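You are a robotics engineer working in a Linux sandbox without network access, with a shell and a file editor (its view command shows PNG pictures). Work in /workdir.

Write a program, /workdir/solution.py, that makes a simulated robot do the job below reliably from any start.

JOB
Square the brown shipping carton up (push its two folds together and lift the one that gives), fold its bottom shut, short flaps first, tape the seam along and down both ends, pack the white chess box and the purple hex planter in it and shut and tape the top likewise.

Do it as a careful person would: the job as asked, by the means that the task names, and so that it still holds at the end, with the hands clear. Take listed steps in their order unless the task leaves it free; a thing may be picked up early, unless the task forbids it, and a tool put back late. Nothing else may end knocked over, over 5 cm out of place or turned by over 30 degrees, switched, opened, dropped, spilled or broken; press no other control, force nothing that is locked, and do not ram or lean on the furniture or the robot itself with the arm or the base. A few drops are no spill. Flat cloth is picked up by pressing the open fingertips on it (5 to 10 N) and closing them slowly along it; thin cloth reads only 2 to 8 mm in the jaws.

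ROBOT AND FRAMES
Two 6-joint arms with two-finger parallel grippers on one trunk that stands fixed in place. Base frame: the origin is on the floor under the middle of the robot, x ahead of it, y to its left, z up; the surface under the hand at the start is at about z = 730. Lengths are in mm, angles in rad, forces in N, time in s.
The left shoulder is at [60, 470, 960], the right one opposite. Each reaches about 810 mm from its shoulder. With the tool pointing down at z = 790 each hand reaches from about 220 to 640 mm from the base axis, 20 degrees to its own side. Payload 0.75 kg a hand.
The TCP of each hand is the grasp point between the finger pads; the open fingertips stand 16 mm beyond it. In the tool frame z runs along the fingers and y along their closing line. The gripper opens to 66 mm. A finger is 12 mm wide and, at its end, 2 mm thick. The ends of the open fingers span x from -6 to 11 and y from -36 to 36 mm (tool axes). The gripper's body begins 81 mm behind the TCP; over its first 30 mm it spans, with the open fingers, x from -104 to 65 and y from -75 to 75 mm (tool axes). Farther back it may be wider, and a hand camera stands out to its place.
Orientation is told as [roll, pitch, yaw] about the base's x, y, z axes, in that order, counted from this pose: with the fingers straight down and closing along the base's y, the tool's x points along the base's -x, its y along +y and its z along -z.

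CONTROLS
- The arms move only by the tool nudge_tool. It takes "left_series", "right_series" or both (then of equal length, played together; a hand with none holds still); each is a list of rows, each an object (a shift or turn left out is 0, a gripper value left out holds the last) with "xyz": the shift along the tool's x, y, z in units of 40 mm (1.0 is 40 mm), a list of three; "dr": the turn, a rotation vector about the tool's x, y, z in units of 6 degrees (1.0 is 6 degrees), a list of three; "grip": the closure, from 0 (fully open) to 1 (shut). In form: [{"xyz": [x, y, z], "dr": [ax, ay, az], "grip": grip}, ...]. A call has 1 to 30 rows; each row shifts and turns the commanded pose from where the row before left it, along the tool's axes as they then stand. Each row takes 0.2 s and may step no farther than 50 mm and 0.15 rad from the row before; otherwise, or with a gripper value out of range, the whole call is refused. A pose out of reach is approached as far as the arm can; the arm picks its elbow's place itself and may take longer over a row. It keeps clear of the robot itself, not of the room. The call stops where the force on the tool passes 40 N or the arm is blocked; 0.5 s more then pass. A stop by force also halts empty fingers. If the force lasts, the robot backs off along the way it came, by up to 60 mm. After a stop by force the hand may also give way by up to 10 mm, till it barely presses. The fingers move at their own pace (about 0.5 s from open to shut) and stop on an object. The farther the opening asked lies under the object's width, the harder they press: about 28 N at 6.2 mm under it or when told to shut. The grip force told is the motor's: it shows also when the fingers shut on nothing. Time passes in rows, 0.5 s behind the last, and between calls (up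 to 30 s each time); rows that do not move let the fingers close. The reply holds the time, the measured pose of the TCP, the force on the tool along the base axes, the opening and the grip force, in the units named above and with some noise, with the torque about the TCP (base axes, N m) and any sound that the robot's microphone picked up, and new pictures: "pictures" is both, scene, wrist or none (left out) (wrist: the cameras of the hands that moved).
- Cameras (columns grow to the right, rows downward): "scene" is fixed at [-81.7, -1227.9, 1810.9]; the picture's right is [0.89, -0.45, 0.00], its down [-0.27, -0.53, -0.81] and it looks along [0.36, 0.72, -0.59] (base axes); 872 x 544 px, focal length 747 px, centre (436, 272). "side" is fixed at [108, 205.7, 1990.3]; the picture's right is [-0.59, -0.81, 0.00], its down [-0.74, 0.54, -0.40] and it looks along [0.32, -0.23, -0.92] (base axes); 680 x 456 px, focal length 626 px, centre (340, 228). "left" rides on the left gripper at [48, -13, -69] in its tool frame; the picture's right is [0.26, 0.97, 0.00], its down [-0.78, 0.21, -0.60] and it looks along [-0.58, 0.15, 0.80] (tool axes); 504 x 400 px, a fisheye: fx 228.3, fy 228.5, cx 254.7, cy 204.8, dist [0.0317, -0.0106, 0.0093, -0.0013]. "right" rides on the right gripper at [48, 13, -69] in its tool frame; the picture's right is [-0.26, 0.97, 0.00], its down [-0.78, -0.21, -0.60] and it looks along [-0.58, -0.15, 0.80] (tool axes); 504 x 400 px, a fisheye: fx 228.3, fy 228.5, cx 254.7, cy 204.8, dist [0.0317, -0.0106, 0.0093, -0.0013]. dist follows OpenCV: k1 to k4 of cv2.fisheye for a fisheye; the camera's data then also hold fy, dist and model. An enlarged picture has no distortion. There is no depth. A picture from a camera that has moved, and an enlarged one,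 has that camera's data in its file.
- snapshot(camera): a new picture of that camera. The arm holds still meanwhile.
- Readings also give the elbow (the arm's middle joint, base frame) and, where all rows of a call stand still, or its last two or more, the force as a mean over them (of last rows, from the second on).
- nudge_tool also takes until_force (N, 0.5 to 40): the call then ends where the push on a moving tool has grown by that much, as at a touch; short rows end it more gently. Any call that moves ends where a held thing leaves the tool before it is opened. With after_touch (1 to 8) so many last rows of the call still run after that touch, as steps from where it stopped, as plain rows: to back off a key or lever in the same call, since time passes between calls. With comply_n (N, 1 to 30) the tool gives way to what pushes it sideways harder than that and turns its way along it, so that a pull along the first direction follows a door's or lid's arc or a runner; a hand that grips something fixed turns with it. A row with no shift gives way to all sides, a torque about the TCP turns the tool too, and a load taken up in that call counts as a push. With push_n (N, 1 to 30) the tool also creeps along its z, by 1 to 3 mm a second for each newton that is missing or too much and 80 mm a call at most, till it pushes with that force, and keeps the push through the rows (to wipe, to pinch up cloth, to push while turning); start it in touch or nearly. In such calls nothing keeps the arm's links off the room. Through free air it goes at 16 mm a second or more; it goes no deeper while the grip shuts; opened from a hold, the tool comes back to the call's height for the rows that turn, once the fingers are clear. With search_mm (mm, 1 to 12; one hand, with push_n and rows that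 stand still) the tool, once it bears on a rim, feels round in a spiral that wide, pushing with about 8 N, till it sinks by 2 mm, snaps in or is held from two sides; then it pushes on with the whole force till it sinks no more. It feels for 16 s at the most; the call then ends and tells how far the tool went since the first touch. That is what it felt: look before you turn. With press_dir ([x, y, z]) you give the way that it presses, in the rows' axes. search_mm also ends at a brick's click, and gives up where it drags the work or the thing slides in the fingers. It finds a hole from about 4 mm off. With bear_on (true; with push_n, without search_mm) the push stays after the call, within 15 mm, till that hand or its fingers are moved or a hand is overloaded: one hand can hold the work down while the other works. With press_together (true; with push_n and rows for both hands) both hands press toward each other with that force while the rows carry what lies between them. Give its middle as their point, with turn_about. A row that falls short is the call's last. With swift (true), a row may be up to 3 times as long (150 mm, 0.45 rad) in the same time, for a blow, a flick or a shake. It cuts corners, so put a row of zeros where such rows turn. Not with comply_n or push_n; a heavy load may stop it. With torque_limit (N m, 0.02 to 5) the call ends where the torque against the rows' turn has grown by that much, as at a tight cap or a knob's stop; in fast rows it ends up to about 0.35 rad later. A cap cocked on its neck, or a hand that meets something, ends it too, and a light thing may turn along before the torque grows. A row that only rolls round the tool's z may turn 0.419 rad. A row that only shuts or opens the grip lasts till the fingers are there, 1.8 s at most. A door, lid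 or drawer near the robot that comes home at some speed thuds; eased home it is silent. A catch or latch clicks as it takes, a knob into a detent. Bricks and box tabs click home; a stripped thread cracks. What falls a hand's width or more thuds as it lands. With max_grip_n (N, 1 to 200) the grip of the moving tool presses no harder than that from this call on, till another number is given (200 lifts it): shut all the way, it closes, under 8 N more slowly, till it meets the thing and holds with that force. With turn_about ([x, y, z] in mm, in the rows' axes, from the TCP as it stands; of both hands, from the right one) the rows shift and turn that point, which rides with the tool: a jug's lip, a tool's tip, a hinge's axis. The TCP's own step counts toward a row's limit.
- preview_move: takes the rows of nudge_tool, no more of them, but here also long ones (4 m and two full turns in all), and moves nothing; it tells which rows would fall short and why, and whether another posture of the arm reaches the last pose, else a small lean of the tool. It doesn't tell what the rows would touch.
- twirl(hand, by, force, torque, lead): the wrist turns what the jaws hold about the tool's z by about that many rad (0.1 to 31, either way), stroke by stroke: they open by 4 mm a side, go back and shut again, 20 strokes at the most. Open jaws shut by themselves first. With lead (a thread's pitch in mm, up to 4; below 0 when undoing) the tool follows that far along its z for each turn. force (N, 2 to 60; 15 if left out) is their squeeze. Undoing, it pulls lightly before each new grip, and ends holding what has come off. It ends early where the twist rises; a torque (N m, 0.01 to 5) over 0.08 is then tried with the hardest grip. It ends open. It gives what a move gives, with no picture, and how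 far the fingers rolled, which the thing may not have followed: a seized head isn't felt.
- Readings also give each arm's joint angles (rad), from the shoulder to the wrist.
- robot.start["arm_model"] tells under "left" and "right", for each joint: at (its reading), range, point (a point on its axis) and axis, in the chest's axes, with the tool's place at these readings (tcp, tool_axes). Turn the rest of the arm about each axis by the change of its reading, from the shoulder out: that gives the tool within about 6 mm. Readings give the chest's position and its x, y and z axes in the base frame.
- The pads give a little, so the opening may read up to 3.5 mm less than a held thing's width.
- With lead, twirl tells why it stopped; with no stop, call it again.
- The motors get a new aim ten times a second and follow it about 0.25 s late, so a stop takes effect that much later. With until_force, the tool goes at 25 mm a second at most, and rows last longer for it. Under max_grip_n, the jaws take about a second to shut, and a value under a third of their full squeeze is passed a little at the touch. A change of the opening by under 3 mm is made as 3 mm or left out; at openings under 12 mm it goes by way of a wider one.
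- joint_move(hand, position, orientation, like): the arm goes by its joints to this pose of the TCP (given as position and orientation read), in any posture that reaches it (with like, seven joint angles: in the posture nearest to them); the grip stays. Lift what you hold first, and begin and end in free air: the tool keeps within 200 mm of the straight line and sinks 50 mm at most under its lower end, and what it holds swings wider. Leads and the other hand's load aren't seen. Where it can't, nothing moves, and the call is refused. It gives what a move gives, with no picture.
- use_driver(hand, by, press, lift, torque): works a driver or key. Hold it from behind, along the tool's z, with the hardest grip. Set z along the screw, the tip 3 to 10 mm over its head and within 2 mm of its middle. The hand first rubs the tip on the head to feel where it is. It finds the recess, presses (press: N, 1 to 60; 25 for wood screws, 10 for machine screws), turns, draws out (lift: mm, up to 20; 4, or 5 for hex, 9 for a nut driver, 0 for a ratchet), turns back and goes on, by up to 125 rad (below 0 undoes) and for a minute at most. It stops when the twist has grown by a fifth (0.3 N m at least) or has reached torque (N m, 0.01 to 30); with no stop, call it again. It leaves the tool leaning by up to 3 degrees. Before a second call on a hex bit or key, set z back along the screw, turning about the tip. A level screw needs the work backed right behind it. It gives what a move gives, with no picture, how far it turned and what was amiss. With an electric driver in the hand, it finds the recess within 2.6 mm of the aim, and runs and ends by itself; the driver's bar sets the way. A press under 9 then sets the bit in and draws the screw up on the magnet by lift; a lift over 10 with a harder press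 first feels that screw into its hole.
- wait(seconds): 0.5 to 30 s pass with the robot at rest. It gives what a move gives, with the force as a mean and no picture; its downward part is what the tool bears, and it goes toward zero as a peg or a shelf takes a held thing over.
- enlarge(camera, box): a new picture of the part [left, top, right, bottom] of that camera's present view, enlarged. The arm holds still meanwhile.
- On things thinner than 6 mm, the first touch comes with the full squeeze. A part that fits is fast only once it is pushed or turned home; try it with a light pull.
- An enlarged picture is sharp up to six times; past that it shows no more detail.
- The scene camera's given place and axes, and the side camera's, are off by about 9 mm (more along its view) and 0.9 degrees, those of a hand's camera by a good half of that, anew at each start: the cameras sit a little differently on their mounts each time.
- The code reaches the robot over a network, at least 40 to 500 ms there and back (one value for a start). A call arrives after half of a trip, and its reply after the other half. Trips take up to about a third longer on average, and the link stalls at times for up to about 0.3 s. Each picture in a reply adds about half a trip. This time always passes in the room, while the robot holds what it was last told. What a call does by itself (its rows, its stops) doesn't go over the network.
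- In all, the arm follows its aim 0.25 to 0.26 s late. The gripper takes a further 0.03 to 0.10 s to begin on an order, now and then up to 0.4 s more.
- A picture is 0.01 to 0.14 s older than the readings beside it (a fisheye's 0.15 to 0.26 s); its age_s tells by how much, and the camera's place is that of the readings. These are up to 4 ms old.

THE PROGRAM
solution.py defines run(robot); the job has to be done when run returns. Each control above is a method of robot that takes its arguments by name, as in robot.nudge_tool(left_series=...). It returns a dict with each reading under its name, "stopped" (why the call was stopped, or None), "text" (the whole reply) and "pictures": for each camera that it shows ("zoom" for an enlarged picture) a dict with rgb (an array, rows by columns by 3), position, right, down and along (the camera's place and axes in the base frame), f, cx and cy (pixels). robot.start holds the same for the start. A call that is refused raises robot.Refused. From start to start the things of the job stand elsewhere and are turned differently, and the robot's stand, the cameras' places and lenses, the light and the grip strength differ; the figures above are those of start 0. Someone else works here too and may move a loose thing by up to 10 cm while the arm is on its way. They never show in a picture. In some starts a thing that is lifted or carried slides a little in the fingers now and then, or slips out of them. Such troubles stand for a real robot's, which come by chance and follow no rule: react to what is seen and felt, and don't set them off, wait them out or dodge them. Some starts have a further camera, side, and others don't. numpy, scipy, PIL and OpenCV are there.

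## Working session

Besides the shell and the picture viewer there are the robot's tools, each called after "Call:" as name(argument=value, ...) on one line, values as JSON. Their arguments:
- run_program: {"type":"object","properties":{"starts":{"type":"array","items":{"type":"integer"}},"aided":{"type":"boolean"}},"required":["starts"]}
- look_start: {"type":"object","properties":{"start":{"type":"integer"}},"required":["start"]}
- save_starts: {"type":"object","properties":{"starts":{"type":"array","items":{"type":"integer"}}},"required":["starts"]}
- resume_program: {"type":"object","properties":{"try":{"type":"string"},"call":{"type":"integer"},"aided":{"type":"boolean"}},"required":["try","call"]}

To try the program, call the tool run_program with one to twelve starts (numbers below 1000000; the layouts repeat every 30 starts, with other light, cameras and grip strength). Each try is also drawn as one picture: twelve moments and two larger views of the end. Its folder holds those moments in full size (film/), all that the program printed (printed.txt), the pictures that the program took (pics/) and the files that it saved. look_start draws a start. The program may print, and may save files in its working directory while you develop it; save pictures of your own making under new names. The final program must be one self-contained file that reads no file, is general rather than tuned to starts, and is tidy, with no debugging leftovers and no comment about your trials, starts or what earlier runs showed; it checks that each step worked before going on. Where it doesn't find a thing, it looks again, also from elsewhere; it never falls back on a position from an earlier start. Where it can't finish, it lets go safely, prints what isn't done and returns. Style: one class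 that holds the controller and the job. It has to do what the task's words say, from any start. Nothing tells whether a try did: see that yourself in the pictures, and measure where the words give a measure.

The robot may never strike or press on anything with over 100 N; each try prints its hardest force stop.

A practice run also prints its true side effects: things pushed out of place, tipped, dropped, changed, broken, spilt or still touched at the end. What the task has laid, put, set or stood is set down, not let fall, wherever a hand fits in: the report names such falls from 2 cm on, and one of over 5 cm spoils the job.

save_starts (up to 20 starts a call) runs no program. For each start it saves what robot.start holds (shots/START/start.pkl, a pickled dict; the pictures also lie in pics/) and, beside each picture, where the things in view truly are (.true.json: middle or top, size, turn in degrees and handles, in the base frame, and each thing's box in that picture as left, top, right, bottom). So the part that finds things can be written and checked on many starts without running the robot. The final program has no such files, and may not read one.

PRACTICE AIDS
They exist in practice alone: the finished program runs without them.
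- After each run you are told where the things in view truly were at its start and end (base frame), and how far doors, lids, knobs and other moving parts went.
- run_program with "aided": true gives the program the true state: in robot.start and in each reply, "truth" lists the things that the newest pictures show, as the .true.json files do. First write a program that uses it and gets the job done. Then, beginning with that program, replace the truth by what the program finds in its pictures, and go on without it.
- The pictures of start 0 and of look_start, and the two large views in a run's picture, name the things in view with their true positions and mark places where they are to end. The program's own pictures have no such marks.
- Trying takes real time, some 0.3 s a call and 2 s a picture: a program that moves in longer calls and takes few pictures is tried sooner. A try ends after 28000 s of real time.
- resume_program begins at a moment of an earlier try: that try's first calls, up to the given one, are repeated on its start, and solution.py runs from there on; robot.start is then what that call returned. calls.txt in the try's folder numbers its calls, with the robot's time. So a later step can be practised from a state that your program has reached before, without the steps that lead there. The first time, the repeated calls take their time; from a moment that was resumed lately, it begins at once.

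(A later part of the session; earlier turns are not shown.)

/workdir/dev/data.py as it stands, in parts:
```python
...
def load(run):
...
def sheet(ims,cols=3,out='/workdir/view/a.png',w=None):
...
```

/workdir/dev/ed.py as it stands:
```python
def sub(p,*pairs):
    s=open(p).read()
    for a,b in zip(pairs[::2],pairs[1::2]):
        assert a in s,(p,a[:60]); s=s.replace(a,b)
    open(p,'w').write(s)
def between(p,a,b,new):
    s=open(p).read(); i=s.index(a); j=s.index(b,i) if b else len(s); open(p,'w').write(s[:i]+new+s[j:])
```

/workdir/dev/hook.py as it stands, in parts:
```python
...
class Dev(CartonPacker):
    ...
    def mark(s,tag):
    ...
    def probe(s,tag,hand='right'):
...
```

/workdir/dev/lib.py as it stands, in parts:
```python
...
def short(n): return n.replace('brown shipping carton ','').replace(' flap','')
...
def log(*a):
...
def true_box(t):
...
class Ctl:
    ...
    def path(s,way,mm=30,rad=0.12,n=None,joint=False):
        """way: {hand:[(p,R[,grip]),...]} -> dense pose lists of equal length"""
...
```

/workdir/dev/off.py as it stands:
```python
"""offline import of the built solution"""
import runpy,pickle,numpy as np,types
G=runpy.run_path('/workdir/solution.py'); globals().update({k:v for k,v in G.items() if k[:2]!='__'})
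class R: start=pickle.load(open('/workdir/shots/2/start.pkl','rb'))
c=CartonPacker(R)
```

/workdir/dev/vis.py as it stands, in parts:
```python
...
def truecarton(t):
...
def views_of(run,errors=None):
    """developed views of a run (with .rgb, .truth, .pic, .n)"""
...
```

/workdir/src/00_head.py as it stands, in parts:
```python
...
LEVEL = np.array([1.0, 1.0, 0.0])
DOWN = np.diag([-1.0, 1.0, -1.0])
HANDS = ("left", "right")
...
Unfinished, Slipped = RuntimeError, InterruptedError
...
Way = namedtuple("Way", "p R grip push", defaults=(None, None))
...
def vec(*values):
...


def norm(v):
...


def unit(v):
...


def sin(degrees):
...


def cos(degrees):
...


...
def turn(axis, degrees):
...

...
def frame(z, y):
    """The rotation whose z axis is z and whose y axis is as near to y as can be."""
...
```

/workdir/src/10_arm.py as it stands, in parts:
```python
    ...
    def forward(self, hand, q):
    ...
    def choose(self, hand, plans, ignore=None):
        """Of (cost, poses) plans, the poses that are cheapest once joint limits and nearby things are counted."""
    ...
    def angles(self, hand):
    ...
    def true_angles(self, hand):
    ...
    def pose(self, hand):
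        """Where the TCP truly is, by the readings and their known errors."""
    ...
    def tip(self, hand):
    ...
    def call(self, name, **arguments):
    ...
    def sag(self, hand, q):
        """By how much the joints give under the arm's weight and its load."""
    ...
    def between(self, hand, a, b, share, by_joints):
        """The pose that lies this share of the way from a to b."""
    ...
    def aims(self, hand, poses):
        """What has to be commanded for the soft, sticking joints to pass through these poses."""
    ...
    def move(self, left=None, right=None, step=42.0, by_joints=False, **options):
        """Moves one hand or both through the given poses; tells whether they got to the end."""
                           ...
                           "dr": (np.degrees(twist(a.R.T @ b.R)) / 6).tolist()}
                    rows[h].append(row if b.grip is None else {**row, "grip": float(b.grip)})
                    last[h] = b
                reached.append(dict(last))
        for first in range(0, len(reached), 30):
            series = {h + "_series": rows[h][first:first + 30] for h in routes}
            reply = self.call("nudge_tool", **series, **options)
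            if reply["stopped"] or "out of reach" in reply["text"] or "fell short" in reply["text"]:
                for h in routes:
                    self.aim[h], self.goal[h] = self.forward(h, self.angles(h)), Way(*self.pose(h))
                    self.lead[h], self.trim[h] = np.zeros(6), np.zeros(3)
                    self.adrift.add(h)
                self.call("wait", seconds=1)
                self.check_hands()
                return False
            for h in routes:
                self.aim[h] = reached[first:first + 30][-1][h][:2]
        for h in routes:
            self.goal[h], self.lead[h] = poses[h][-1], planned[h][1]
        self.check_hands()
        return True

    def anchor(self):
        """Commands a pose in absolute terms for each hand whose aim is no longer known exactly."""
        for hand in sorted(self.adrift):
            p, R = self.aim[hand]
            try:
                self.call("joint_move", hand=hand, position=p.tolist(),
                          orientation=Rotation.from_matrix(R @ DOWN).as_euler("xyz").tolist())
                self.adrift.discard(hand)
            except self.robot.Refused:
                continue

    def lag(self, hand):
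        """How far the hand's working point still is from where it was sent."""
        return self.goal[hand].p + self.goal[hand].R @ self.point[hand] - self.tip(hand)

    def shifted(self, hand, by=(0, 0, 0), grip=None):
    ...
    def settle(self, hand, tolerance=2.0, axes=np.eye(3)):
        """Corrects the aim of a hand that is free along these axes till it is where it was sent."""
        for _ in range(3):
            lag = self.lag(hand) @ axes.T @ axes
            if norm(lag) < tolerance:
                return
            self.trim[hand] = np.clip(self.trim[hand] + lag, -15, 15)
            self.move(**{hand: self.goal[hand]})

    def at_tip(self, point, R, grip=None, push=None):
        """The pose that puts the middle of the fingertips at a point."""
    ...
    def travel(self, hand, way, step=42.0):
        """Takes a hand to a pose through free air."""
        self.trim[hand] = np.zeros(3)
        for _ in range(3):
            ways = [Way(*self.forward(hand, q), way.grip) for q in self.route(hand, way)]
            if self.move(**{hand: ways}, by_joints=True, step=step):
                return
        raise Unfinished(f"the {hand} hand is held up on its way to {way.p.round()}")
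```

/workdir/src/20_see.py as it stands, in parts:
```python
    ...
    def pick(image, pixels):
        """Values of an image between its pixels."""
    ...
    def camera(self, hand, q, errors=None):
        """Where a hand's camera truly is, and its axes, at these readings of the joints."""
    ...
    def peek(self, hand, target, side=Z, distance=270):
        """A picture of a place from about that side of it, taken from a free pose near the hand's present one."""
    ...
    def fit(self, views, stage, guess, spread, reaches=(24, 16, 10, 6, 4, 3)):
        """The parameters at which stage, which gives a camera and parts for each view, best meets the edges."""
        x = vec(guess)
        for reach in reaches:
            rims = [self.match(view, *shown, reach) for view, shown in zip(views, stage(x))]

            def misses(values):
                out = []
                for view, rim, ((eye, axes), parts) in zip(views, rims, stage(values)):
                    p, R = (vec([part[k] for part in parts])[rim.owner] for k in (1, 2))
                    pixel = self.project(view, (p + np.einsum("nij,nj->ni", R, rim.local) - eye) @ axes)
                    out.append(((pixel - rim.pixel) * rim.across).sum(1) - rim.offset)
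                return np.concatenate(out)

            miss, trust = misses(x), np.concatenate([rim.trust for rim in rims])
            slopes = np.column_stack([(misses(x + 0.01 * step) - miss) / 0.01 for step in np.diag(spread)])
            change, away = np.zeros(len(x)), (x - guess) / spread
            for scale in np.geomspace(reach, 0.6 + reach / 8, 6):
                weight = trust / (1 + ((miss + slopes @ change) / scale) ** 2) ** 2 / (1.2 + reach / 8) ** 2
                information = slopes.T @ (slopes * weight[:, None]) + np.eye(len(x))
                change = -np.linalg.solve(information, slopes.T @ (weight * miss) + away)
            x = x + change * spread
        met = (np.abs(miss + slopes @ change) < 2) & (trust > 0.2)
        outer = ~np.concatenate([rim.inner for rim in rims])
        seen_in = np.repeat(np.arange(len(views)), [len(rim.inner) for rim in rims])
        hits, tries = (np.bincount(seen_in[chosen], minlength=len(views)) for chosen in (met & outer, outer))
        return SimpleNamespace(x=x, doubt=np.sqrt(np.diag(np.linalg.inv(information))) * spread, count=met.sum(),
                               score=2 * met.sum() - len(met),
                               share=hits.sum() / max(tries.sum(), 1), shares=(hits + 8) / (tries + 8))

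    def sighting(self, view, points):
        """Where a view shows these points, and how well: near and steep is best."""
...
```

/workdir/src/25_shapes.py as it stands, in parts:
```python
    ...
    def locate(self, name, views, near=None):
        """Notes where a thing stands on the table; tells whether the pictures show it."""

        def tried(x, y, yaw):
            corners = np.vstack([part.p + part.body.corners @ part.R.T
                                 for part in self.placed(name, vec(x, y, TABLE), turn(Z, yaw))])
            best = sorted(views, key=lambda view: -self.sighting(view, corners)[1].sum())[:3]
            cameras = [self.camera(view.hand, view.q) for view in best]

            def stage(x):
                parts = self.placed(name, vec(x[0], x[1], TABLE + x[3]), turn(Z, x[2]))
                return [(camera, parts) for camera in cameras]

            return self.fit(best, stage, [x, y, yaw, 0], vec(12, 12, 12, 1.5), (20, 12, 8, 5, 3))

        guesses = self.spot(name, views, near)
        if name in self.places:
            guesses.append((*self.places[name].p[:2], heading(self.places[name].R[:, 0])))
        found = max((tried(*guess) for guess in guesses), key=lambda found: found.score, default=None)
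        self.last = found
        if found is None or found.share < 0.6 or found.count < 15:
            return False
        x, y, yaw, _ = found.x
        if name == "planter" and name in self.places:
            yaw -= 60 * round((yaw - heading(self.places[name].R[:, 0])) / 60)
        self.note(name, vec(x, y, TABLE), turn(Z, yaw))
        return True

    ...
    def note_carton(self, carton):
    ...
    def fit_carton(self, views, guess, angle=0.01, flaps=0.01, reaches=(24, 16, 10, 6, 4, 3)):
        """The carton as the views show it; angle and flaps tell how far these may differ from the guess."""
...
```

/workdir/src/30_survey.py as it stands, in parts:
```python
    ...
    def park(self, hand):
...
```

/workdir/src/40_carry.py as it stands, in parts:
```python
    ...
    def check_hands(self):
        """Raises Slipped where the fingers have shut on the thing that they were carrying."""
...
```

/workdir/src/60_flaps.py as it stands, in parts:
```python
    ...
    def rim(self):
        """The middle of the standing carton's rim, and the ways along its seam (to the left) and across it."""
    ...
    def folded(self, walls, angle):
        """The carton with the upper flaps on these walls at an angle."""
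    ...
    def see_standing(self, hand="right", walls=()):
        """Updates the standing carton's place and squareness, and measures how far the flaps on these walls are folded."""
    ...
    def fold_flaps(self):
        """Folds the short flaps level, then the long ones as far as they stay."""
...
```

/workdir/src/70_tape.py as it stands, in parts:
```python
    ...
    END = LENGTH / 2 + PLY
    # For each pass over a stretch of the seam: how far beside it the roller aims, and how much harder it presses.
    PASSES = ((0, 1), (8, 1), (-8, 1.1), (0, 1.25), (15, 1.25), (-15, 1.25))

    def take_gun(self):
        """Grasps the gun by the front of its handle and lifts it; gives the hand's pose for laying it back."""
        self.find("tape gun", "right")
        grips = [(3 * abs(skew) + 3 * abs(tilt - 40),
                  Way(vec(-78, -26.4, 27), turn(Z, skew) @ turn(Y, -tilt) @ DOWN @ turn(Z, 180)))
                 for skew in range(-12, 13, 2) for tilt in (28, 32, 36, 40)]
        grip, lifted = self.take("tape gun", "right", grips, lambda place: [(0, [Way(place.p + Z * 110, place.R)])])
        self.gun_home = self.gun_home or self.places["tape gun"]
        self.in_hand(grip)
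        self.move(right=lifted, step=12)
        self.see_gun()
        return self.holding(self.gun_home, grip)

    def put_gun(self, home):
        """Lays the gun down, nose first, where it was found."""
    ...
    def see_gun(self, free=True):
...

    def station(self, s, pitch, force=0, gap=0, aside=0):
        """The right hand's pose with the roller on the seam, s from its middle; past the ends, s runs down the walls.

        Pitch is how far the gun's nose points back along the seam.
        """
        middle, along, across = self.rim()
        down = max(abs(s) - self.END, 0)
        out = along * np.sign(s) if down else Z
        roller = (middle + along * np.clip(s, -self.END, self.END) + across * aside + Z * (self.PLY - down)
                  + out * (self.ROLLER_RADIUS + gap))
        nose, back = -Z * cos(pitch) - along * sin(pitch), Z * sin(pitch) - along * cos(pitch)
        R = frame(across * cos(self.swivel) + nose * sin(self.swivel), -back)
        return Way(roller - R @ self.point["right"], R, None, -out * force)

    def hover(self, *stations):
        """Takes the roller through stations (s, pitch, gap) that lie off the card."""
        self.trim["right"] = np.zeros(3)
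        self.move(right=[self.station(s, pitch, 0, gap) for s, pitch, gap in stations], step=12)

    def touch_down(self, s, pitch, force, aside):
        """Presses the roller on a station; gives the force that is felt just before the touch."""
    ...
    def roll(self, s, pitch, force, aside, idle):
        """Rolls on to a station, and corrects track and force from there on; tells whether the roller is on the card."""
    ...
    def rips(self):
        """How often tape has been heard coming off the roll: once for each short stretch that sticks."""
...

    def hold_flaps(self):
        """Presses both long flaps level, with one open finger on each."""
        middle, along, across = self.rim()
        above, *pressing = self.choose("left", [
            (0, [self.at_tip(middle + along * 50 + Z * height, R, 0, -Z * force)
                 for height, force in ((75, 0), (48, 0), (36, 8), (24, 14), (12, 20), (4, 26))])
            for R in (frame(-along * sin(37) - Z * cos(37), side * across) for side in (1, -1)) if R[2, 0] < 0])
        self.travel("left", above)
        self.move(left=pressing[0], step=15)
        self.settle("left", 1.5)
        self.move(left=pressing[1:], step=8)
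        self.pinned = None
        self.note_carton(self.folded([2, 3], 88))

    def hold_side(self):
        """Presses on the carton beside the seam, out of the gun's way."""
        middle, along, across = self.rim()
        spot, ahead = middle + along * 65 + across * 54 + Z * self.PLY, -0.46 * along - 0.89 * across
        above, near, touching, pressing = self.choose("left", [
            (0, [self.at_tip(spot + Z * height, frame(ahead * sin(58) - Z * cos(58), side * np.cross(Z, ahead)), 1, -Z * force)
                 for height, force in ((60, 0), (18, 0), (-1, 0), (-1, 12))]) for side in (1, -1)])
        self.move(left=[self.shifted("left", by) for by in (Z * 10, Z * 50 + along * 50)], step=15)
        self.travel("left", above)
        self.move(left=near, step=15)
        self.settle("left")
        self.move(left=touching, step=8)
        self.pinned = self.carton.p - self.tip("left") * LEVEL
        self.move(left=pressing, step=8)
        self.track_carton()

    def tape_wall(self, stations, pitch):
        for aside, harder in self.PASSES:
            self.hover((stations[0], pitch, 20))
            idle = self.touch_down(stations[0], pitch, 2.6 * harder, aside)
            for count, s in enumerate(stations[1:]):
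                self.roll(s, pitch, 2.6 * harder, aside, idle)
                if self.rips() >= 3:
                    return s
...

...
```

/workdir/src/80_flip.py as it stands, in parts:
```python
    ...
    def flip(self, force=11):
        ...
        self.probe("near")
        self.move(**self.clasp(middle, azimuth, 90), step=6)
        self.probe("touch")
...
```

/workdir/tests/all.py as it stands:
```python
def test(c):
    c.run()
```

View /workdir/runs/086_start0/film.png

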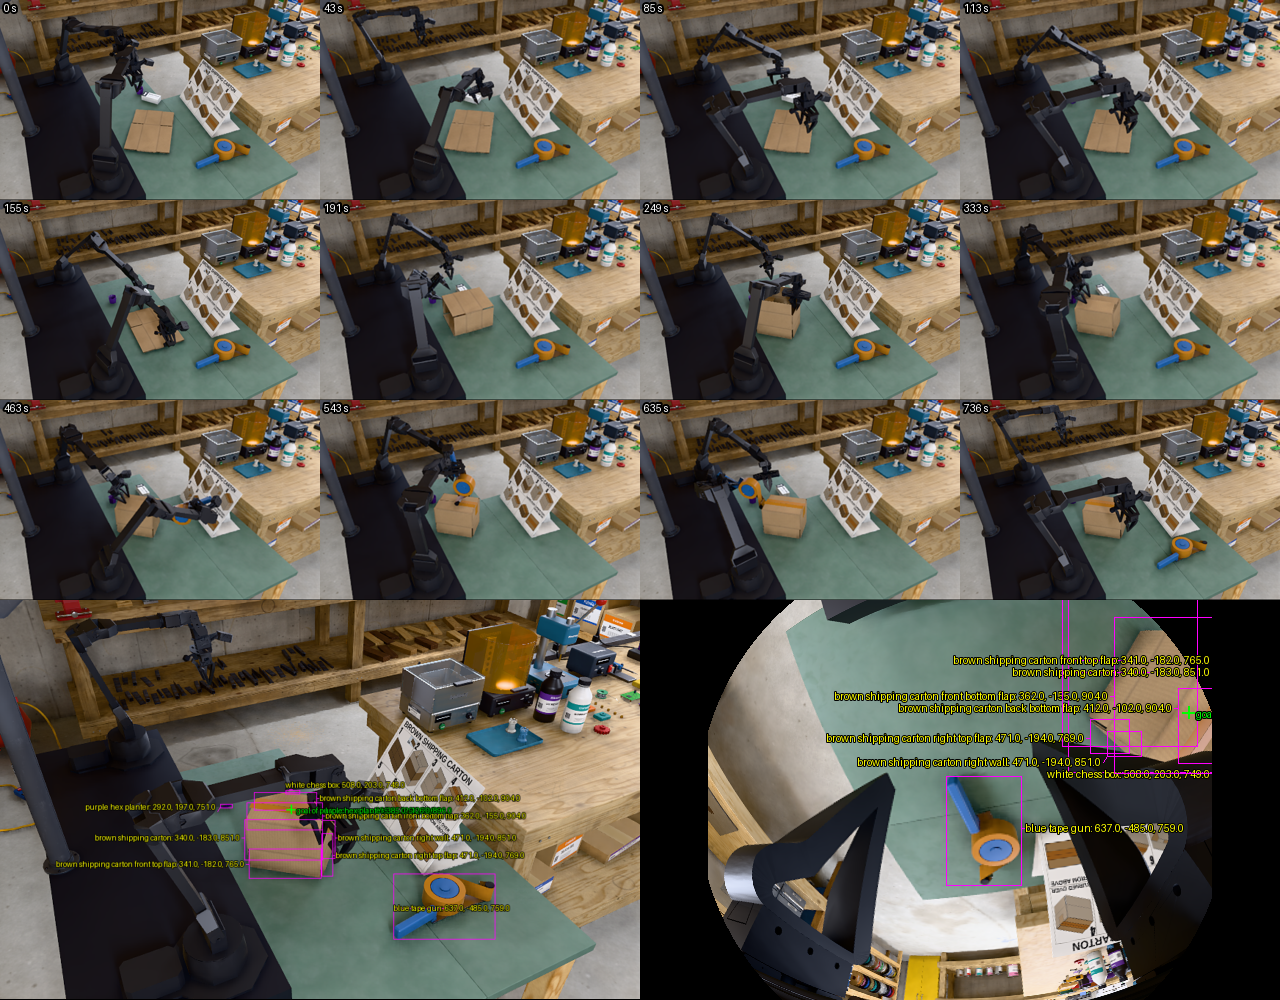

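```bash
cd /workdir && python - <<'E'
from PIL import Image
ims=[Image.open(f'runs/086_start0/film/{f}') for f in ('08_463s.png','09_543s.png','10_635s.png')]
print(ims[0].size)
W=Image.new('RGB',(1800,620))
for k,i in enumerate(ims):
    w,h=i.size; W.paste(i.crop((int(w*.22),int(h*.15),int(w*.62),int(h*.82))).resize((600,620),Image.LANCZOS),(600*k,0))
W.save('view/a.png')
E
tools/lg 086_start0/ | grep -n 'STOP\|reach\|short' | head
```

```text
(640, 400)
44:    STOP t=327.7 stopped in row 8 (left hand): the force on the tool passed its limit at 40 N (the readings are from after the
```

View /workdir/view/a.png

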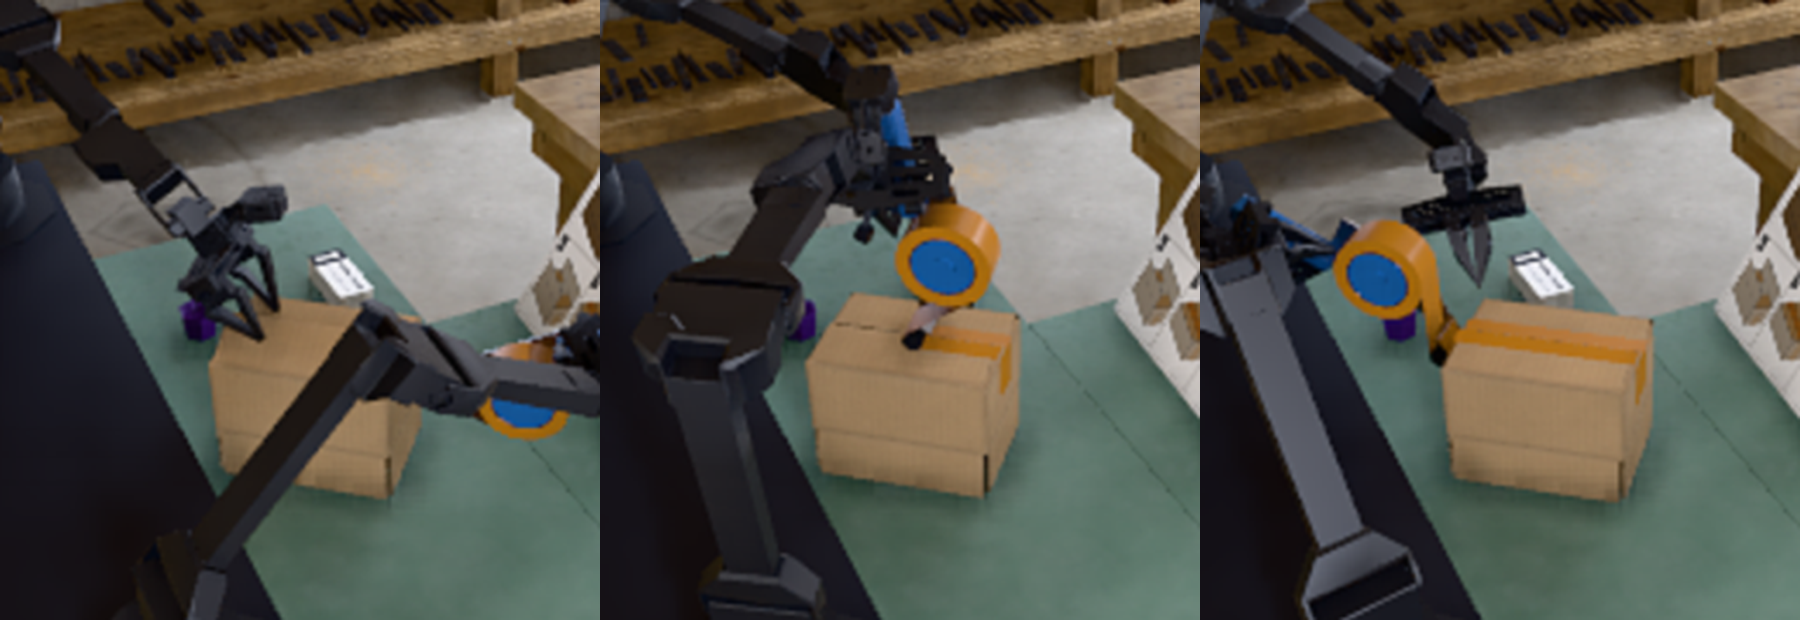

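```bash
cd /workdir && cat > /tmp/a.py <<'E'
exec(open('/workdir/dev/vis.py').read())
import json
for run,t0,t1 in (('086_start0',310,640),):
  last=None
  for l in open(f'/workdir/runs/{run}/shots.txt'):
    s=json.loads(l)
    if t0<s['clock']<t1:
        e=vec(s['errors']['left']); p,R=c.forward('left',vec(s['q']['left'])+e[:6]); tip=p+R@c.FINGERTIP
        T={L.short(t['name']):t for t in s['truth'] or []}
        if last is None or norm(tip-last)>3:
            try: b=L.true_box(T); loc=(vec(b[1:4])@(tip-b[0])).round()
            except Exception as ex: loc=''
            print(s['n'],round(s['clock']),tip.round(),loc,round(s['pose']['left'][2])); last=tip
E
python /tmp/a.py
```

```text
191 316 [ 380.   15. 1036.] [ -52. -184.  104.] 66
194 320 [ 248.  -64. 1043.] [-103. -192.  -41.] 66
203 334 [307. -72. 915.] [-54. -64.  -9.] 66
210 349 [ 370.    8. 1061.] [ -56. -210.   95.] 66
213 353 [ 233.  -71. 1053.] [-113. -202.  -53.] 66
219 371 [ 376.   18. 1050.] [ -57. -199.  106.] 66
222 374 [ 240.  -59. 1048.] [-114. -196.  -39.] 66
231 388 [302. -73. 914.] [-58. -63.  -9.] 66
250 423 [302. -74. 918.] [-57. -67. -10.] 66
355 519 [302. -73. 915.] [-53. -64. -11.] 66
384 550 [341. -14. 932.] [-60. -81.  52.] 0
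405 566 [340. -14. 929.] [-52. -76.  52.] 0
```

```bash
cd /workdir && for s in 11 19 29; do tools/s 086 $s | grep '====' | tr '\n' ' '; echo; done; cat > /tmp/a.py <<'E'
exec(open('/workdir/dev/vis.py').read())
import re
ims=[]
for st in (11,19,29):
    run=f'086_start{st}'; txt=open(f'/workdir/runs/{run}/log.txt').read()
    ns=[int(n) for n in re.findall(r'\[(\d+) t=[\d.]+\] ==== step[48]',txt)]
    V=views_of(run)
    for n in ns: ims+=[v.rgb for v in V if v.n<=n][-2:]
sheet(ims,4)
E
python /tmp/a.py
```

```text
[47 80.1] ==== step0 (real 98) [92 160.8] ==== step1 (real 191) [121 209.3] ==== step2 (real 255) [137 236.9] ==== step3 (real 285) [191 337.4] ==== folded (real 362) [223 384.9] ==== gun (real 401) [361 553.4] ==== step4 (real 582) [395 614.3] ==== step5 (real 627) [434 660.5] ==== chess box (real 662) 
[47 80.5] ==== step0 (real 93) [109 191.4] ==== step1 (real 218) [148 249.0] ==== step2 (real 302) [164 273.7] ==== step3 (real 327) [212 363.8] ==== folded (real 386) [244 420.4] ==== gun (real 432) [513 699.4] ==== step4 (real 730) [548 761.1] ==== step5 (real 777) 
[47 80.0] ==== step0 (real 94) [84 141.3] ==== step1 (real 164) [149 229.3] ==== step2 (real 298) [165 257.9] ==== step3 (real 325) [216 348.9] ==== folded (real 387) [246 402.6] ==== gun (real 432) [382 566.1] ==== step4 (real 621) [417 619.5] ==== step5 (real 659) [457 669.6] ==== chess box (real 696) [490 715.1] ==== planter (real 729) [497 730.2] ==== step6 (real 737) [514 756.1] ==== step7 (real 757) [568 850.6] ==== folded (real 831) [599 905.0] ==== gun (real 879) [742 1070.5] ==== step8 (real 1118) 
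```

View /workdir/view/a.png

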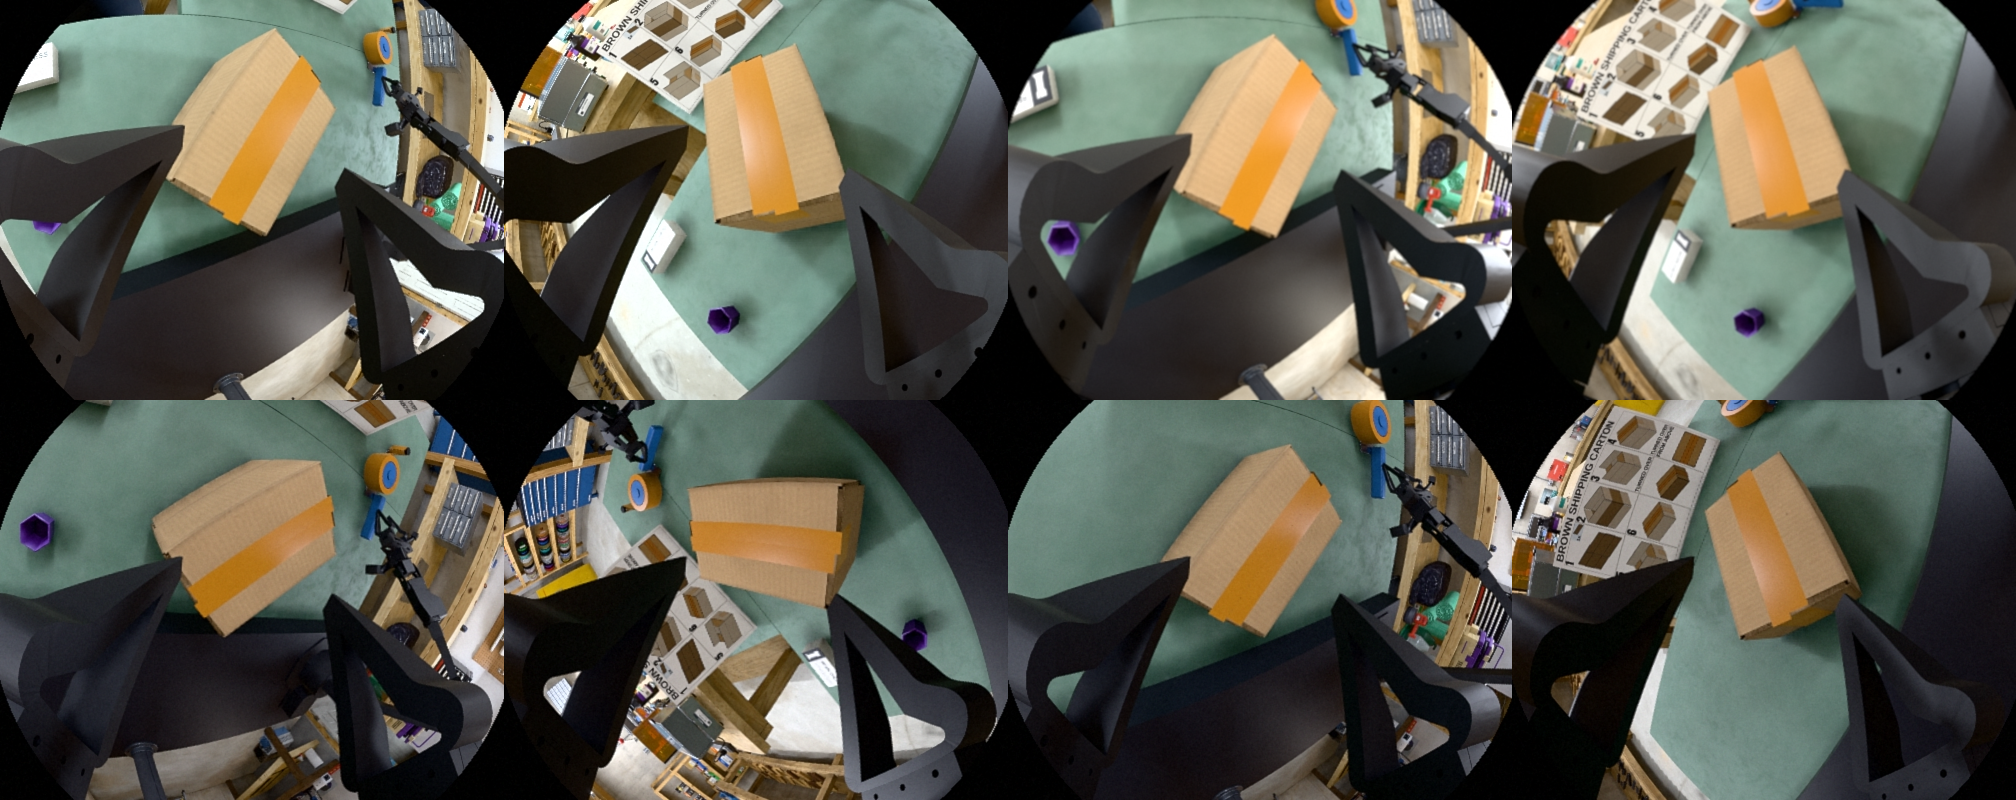

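```bash
cd /workdir && sed -i 's/score=2 \* met.sum() - len(met),/score=2 * met.sum() - len(met), met=met, outer=outer, trust=trust,/' src/20_see.py && tools/build && cat > /tmp/flap.py <<'E'
exec(open('/workdir/dev/vis.py').read())
import glob,os
from multiprocessing import Pool
def one(run):
    V=views_of(run); out=[]
    for a,b in zip(V[14:],V[15:]):
        if b.n-a.n>5 or a.hand!=b.hand or a.width<60 or b.width<60: continue
        try: K=truecarton(b.truth); K0=truecarton(a.truth)
        except Exception: continue
        if abs(K.R[2,1])<.99 or norm(K.p-K0.p)>2 or np.abs(K.flaps-K0.flaps).max()>2: continue
        e=int(K.R[2,1]>0)
        if K.flaps[e].max()<20 or min(norm(c.camera(v.hand,v.q)[0]-K.p) for v in (a,b))<280 or max(norm(c.camera(v.hand,v.q)[0]-K.p) for v in (a,b))>430: continue
        c.errors={k:vec(x) for k,x in b.shot['errors'].items()}
        K=c.fit_carton([a,b],K,angle=2).carton; c.carton=K
        for wall in range(4):
            if wall<2 and K.flaps[e,2:].max()>20 or wall>=2 and K.flaps[e,:2].min()<60: continue
            G=[c.folded(wall,x) for x in (5,25,45,65,88)]; doubt=0.01+8*(G[0].flaps!=G[1].flaps)
            F=[c.fit_carton([a,b],g,flaps=doubt,reaches=(10,6,4,3)) for g in G]
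            out.append((run,b.n,wall,K.flaps[e,wall],[(f.carton.flaps[e,wall],(f.met&f.outer).sum(),(~f.met&f.outer).sum(),(f.met&~f.outer).sum(),(~f.met&~f.outer).sum(),f.trust[f.met&~f.outer].sum()) for f in F]))
    return out
runs=[os.path.basename(r) for r in sorted(glob.glob('/workdir/runs/08[456]*'))]
with Pool(2) as p: D=sum(p.map(one,runs),[])
pickle.dump(D,open('/tmp/flap.pkl','wb')); print(len(D))
E
time python /tmp/flap.py; python - <<'E'
import pickle,numpy as np
D=pickle.load(open('/tmp/flap.pkl','rb'))
for w in ((1,-1,1,-1,0),(1,-1,1,-.5,0),(1,-1,1,0,0),(1,-1,.5,-.5,0),(1,-1,0,0,2.5),(1,-1,0,-.5,2.5),(1,-1,0,-1,2.5),(1,-2,1,-.5,0),(1,-3,1,-1,0),(1,0,1,0,0)):
    bad=0;m=[]
    for run,n,wall,t,F in D:
        F=np.array(F); s=F[:,1:]@w; ok=np.abs(F[:,0]-min(t,96))<9
        bad+=not ok[s.argmax()]; m.append((s[ok].max() if ok.any() else -999)-s[np.abs(F[:,0]-t)>15].max())
    print(w,bad,np.percentile(m,[0,3,10,50]).round())
E
```

```text
1714 solution.py
98
(1, -1, 1, -1, 0) 10 [-28.  -3.   3.  45.]
(1, -1, 1, -0.5, 0) 7 [-10.  -2.  11.  39.]
(1, -1, 1, 0, 0) 7 [-24.  -2.  10.  33.]
(1, -1, 0.5, -0.5, 0) 7 [-14.  -3.   6.  32.]
(1, -1, 0, 0, 2.5) 8 [-23.  -4.  11.  33.]
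(1, -1, 0, -0.5, 2.5) 7 [-9. -2. 10. 40.]
(1, -1, 0, -1, 2.5) 10 [-29.  -3.   3.  44.]
(1, -2, 1, -0.5, 0) 4 [-24.   1.  14.  48.]
(1, -3, 1, -1, 0) 7 [-25.  -7.  13.  64.]
(1, 0, 1, 0, 0) 11 [-25. -17.   1.  23.]
real	0m33.194s
user	0m55.012s
sys	0m1.122s
```

```bash
cd /workdir && python - <<'E'
import pickle,numpy as np
D=pickle.load(open('/tmp/flap.pkl','rb'))
w=(1,-2,1,-.5,0)
for run,n,wall,t,F in D:
    F=np.array(F); s=F[:,1:]@w
    if abs(F[s.argmax(),0]-min(t,96))>6: print(run,n,wall,round(t),[(round(a),int(b)) for a,b in zip(F[:,0],s)])
E
```

```text
085_start2 174 3 91 [(5, 19), (31, 97), (46, 104), (59, 151), (84, 186)]
086_start11 199 3 45 [(5, 52), (42, 233), (42, 229), (58, 257), (94, 204)]
086_start19 514 2 90 [(13, 1), (27, 14), (44, 80), (69, 145), (83, 175)]
086_start29 383 2 90 [(7, 35), (26, 48), (46, 150), (69, 205), (83, 227)]
086_start29 593 2 91 [(5, 30), (25, 30), (45, 30), (65, 30), (88, 30)]
086_start29 593 3 86 [(5, 30), (25, 30), (45, 30), (65, 30), (88, 30)]
086_start29 743 2 91 [(11, -318), (27, -302), (48, -291), (62, -263), (85, -287)]
```

```bash
cd /workdir && cat > /tmp/e.py <<'E'
exec(open('dev/ed.py').read())
sub('src/20_see.py','score=2 * met.sum() - len(met), met=met, outer=outer, trust=trust,','score=np.where(met, 1, np.where(outer, -2, -0.5)).sum(),')
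sub('src/25_shapes.py','key=lambda found: found.score, default=None)','key=lambda found: found.count * found.share ** 2, default=None)')
between('src/10_arm.py','''                for h in routes:
                    self.aim[h], self.goal[h] = self.forward''','''                self.check_hands()
                return False''','''                self.call("wait", seconds=1)
                self.adrift.update(routes)
                self.anchor()
''')
between('src/10_arm.py','    def anchor(','    def lag(','''    def anchor(self):
        """Tells each hand whose aim is no longer known exactly, in absolute terms, to stay where it is."""
        for hand in sorted(self.adrift):
            self.goal[hand], self.lead[hand], self.trim[hand] = Way(*self.pose(hand)), np.zeros(6), np.zeros(3)
            p, R = self.aim[hand] = self.forward(hand, self.angles(hand) + self.sag(hand, self.true_angles(hand)))
            with suppress(self.robot.Refused):
                self.call("joint_move", hand=hand, position=p.tolist(), like=list(self.reading[hand + "_joint angles"]),
                          orientation=Rotation.from_matrix(R @ DOWN).as_euler("xyz").tolist())
                self.adrift.discard(hand)

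''')
sub('src/10_arm.py','''            if self.move(**{hand: ways}, by_joints=True, step=step):
                return
''','''            if self.move(**{hand: ways}, by_joints=True, step=step):
                if hand not in self.adrift:
                    return
                self.anchor()
''')
between('src/70_tape.py','    # For each pass','    def take_gun','''    # The stretches of the tape: the roller's station for each piece that sticks, the gun's pitch, and its force.
    STRETCHES = ((-END - vec(48, 33, 16), -55, 2.6), (17.5 * np.arange(12) - 103, 10, 6.5), (END + vec(10, 30, 47), 62, 2.6))
    # For each pass over a stretch: how far ahead of its stations and how far beside the seam the roller aims.
    PASSES = ((0, 0), (-5, 0), (0, 8), (0, -8))

''')
between('src/70_tape.py','    def station(','    def hover(','''    def on_seam(self, s):
        """The point of the seam that lies s from its middle, and the way outward; past the ends, s runs down the walls."""
        middle, along, _ = self.rim()
        down = max(abs(s) - self.END, 0)
        return middle + along * np.clip(s, -self.END, self.END) + Z * (self.PLY - down), along * np.sign(s) if down else Z

    def station(self, s, pitch, force=0, gap=0, aside=0):
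        """The right hand's pose with the roller on the seam; pitch is how far the gun's nose points back along it."""
        (point, out), (_, along, across) = self.on_seam(s), self.rim()
        nose, back = -Z * cos(pitch) - along * sin(pitch), Z * sin(pitch) - along * cos(pitch)
        R = frame(across * cos(self.swivel) + nose * sin(self.swivel), -back)
        return Way(point + across * aside + out * (self.ROLLER_RADIUS + gap) - R @ self.point["right"], R, None, -out * force)

''')
sub('src/70_tape.py','''        for _ in range(3):
            if not self.rips():
                self.roll(s, pitch, force, aside, idle)
        return idle
''','''        for _ in range(2):
            self.roll(s, pitch, force, aside, idle)
        self.sounds = ["rip"][:self.rips()]
        return idle
''')
between('src/70_tape.py','    def hold_flaps(','    def hold_side(','''    def hold_flaps(self, force):
        """Presses both long flaps level, with one finger on each; the fingers close as the flaps' edges near each other."""
        middle, along, across = self.rim()
        path = ((78, 0, 0), (52, 0, 0), (40, 0.03, 0.3), (32, 0.27, 0.5), (22, 0.44, 0.7), (11, 0.54, 0.85), (3, 0.56, 1))
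        above, near, *pressing = self.choose("left", [
            (0, [self.at_tip(middle + along * 50 + Z * height, R, closure, -Z * force * share) for height, closure, share in path])
            for R in (frame(-along * sin(37) - Z * cos(37), side * across) for side in (1, -1)) if R[2, 0] < 0])
        self.travel("left", above)
        self.move(left=near, step=15)
        self.settle("left", 1.5)
        self.move(left=pressing, step=6, max_grip_n=200)
        self.probe("held")
        self.pinned = None
        self.note_carton(self.folded([2, 3], 88))

''')
sub('src/70_tape.py','self.pinned = self.carton.p - self.tip("left") * LEVEL','self.pinned = self.carton.p - self.tip("left") * LEVEL + ahead * 5')
between('src/70_tape.py','    def tape_wall(','','''    def lay(self, stations, pitch, force):
        """Rolls over a stretch, pressing harder and creeping on where no tape is heard; the left hand makes way in time."""
        for number, (ahead, aside) in enumerate(self.PASSES, 1):
            self.hover((stations[0] + ahead, pitch, 22))
            idle = self.touch_down(stations[0] + ahead, pitch, force, aside)
            for count, s in enumerate(stations + ahead, 1):
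                if self.pinned is None and s > -5:
                    self.hold_side()
                for harder, creep in ((1, 0), (1, 3), (1.2, 5), (1.4, 7), (1.6, 8)):
                    if count > 1 or not self.rips():
                        rolling = self.roll(min(s + creep * (count > 1), stations[-1] + 5), pitch, force * harder, aside, idle)
                        if self.rips() >= count or not rolling:
                            break
                if self.rips() < count - 1 + (count == 1) or count > 1 and not rolling:
                    break
            if self.rips() >= len(stations) or number == len(self.PASSES):
                return s
            self.hover((s, pitch, 22))

    def run_tape(self):
        """Tapes up one end, along the seam and down the other end, and cuts the tape on the gun's blade."""
        first, seam, last = self.STRETCHES
        ready = self.station(-125, -45, 0, 70)
        _, along, across = self.rim()
        self.travel("right", Way(ready.p + Z * 10 - across * 120, turn(along, 35) @ ready.R), 25)
        self.see_gun()
        self.hover((-125, -45, 60))
        self.hover((self.lay(*first), -55, 8), (-115, -55, 12), (-109, -45, 22), (-108, -25, 22))
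        self.hover((self.lay(*seam), 10, 22))
        if self.pinned is not None:
            self.hover((90, 10, 22), (108, 40, 22), (109, 55, 22))
            s = self.lay(*last)
            for pitch in (50, 42, 36, 30, 24):
                if not any("snap" in sound for sound in self.sounds):
                    self.move(right=self.station(s, pitch, 2.5), step=8)
            self.hover((s, 35, 25), (109, 35, 40), (100, 25, 70))

    def tape(self):
        """Does the taping and lays the gun back; where it slips out of the hand, takes it up again."""
        taped = False
        for _ in range(5):
            with suppress(Slipped):
                home = self.take_gun()
                self.mark("gun")
                if not taped:
                    self.run_tape()
                    taped = True
                return self.put_gun(home)
        raise Unfinished("the tape gun keeps slipping")

    def is_taped(self):
        """Whether the hands' cameras see the tape's colour, against the card beside it, all along the seam and its ends."""
        middle, along, across = self.rim()
        views = []
        for hand, end in zip(HANDS, (along, -along)):
            views += [self.peek(hand, middle + end * 70 - Z * 15, Z + end * lean, 240) for lean in (0.3, 1.2)]
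            self.park(hand)
        self.note_carton(self.fit_carton(views, self.carton, reaches=(36, 24, 16, 10, 6, 4, 3)).carton)
        shown = []
        for s in (*(-self.END - vec(45, 29, 13)), *(17.5 * np.arange(12) - 96.25), *(self.END + vec(13, 29, 45))):
            point, out = self.on_seam(s)
            points, best = point + across * vec(-8, 0, 8, -48, 48)[:, None], -1.0
            for view in views:
                pixels, weights = self.sighting(view, points)
                if weights.all() and unit(self.camera(view.hand, view.q)[0] - point) @ out > 0.3:
                    orange = self.pick(view.colour, pixels) @ vec(1, 0, -1)
                    best = max(best, orange[:3].mean() - orange[3:].max())
            shown.append(best)
        log("   tape", np.round(shown, 1))
        return min(shown) > 0.15

    def seal(self):
        """Shuts and tapes the end of the carton that is up."""
        for force in (19, 22, 22, 24):
            self.fold_flaps()
            self.mark("folded")
            self.park("right")
            self.see_standing("left")
            self.hold_flaps(force)
            if self.see_standing("right", [2, 3])[2:].min() > 74:
                self.tape()
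            self.move(left=[self.shifted("left", Z * z) for z in (10, 80)], step=20)
            self.note_carton(self.folded([2, 3], 88))
            if self.is_taped():
                return self.note_carton(self.folded([0, 1, 2, 3], 90))
            self.see_standing("right", [2, 3, 2])
        raise Unfinished("the tape doesn't hold the flaps shut")
''')
E
python /tmp/e.py; tools/build tests/all.py; grep -n "def lay" -A22 src/70_tape.py | head -5
```

```text
1864 solution.py
136:    def lay(self, stations, pitch, force):
137-        """Rolls over a stretch, pressing harder and creeping on where no tape is heard; the left hand makes way in time."""
138-        for number, (ahead, aside) in enumerate(self.PASSES, 1):
139-            self.hover((stations[0] + ahead, pitch, 22))
140-            idle = self.touch_down(stations[0] + ahead, pitch, force, aside)
```

```bash
cd /workdir && cat > /tmp/e.py <<'E'
exec(open('dev/ed.py').read())
between('src/70_tape.py','    def lay(','    def tape(self)','''    def cut(self, s):
        """Tips the gun's blade into the tape till that snaps."""
        for pitch in (50, 42, 36, 30, 24):
            if not any("snap" in sound for sound in self.sounds):
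                self.move(right=self.station(s, pitch, 2.5), step=8)
        self.hover((s, 35, 25))

    def lay(self, stations, pitch, force):
        """Rolls over a stretch, pressing harder and creeping on where no tape is heard; the left hand makes way in time."""
        for ahead, aside in self.PASSES:
            self.hover((stations[0] + ahead, pitch, 22))
            idle = self.touch_down(stations[0] + ahead, pitch, force, aside)
            for count, s in enumerate(stations + ahead, 1):
                if self.pinned is None and s > -5:
                    self.hold_side()
                for harder, creep in ((1, 0), (1, 3), (1.2, 5), (1.4, 7), (1.6, 8)):
                    rolling = self.roll(min(s + creep, stations[-1] + 5), pitch, force * harder, aside, idle)
                    if self.rips() >= count or not rolling:
                        break
                if not rolling or self.rips() < max(count - 1, 1):
                    break
            if self.rips() >= len(stations):
                return self.cut(s) if s > self.END else self.hover((s, pitch, 22))
            self.hover((s, pitch, 22))

    def run_tape(self):
        """Tapes up one end, along the seam and down the other end."""
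        first, seam, last = self.STRETCHES
        ready = self.station(-125, -45, 0, 70)
        _, along, across = self.rim()
        self.travel("right", Way(ready.p + Z * 10 - across * 120, turn(along, 35) @ ready.R), 25)
        self.see_gun()
        self.hover((-125, -45, 60))
        self.lay(*first)
        self.hover((-109, -45, 22), (-108, -25, 22))
        self.lay(*seam)
        if self.pinned is not None:
            self.hover((90, 10, 22), (108, 40, 22), (109, 55, 22))
            self.lay(*last)
            self.hover((109, 35, 40), (100, 25, 70))

''')
sub('src/70_tape.py',', step=6, max_grip_n=200)',', step=6)','''        for _ in range(2):
            self.roll(s, pitch, force, aside, idle)
        self.sounds = ["rip"][:self.rips()]
''','''        self.roll(s, pitch, force, aside, idle)
        if norm(np.cross(self.lag("right"), self.on_seam(s)[1])) > 4:
            self.roll(s, pitch, force, aside, idle)
        self.sounds = ["rip"][:self.rips()]
''')
E
python /tmp/e.py; tools/build tests/all.py; cat > tools/sum <<'E'
#!/usr/bin/env python3
"""one compact paragraph per start of a run"""
import sys,glob,re,os
for d in sorted(glob.glob(f'/workdir/runs/{sys.argv[1]}_start*'),key=lambda d:int(d.split('start')[-1])):
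    if len(sys.argv)>2 and d.split('start')[-1] not in sys.argv[2:]: continue
    out=[]; R=None
    L=open(d+'/log.txt').read().split('\n') if os.path.exists(d+'/log.txt') else []
    for i,l in enumerate(L):
        m=re.search(r' R(\d+)\??$',l)
        if m and not l.startswith('touch'): R=(R[0]+1,m[1]) if R else (1,m[1]); continue
        if R and (l.startswith('touch') or '====' in l or ' tape [' in l): out.append(f'R{R[1]}/{R[0]}'); R=None
        if m:=re.search(r'\[(\d+) t=(\d+).*==== (\w+)',l): out.append(f"<{m[3].replace('step','')}@{m[1]}>" if m[3].startswith('step') else f'{m[3][:2]}@{m[1]}')
        elif m:=re.search(r'lifted (-?[\d.]+)',l): out.append('L'+m[1])
        elif m:=re.search(r'\] held .*?([BT]\[[^\]]*\]) (T\[[^\]]*\])',l): out.append('held'+(m[1] if not any('held' in o and 'B' in o for o in out) or '<5' not in ' '.join(out) else m[2]))
        elif m:=re.search(r'\] folded (\d)',l): out.append('f'+m[1])
        elif m:=re.search(r'STOP t=(\d+).*?\): (.{22})',l): out.append(f'STOP{m[1]}({m[2]})')
        elif 'STOP' in l or 'SLIP' in l or 'reach' in l or 'fell short' in l: out.append(l.strip()[:70])
        elif 'heard' in l and 'snap' not in l: out.append(l.strip()[7:50])
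        elif 'snap' in l: out.append('snap')
        elif 'locate' in l and 'False' in l: out.append('no-'+l.split()[1])
        elif ' tape [' in l: out.append('tape%.1f'%min(map(float,re.findall(r'-?\d+\.?\d*',l))))
        elif re.search(r'Error|Refused',l): out.append('!!'+l[:140])
        elif m:=re.search(r't=(\d+).*\] end',l): out.append('end'+m[1])
    print(d.split('start')[-1]+':',' '.join(out))
    p=d+'/printed.txt'
    if os.path.exists(p): print('    ',open(p).read().strip()[-200:].replace('\n',' | '))
E
chmod +x tools/sum; tools/sum 086 29
```

```text
1869 solution.py
29: <0@47> <1@85> L-0.6 L14.2 <2@150> <3@166> f0 f1 f2 f3 fo@217 gu@247 R3/4 R12/17 snap R3/5 <4@383> <5@418> no-chess ch@458 pl@491 <6@498> <7@515> f0 f1 f3 f2 fo@569 gu@600 R3/4 R12/17 snap R3/6 <8@743> end1086
     The carton is packed, shut and taped.
```

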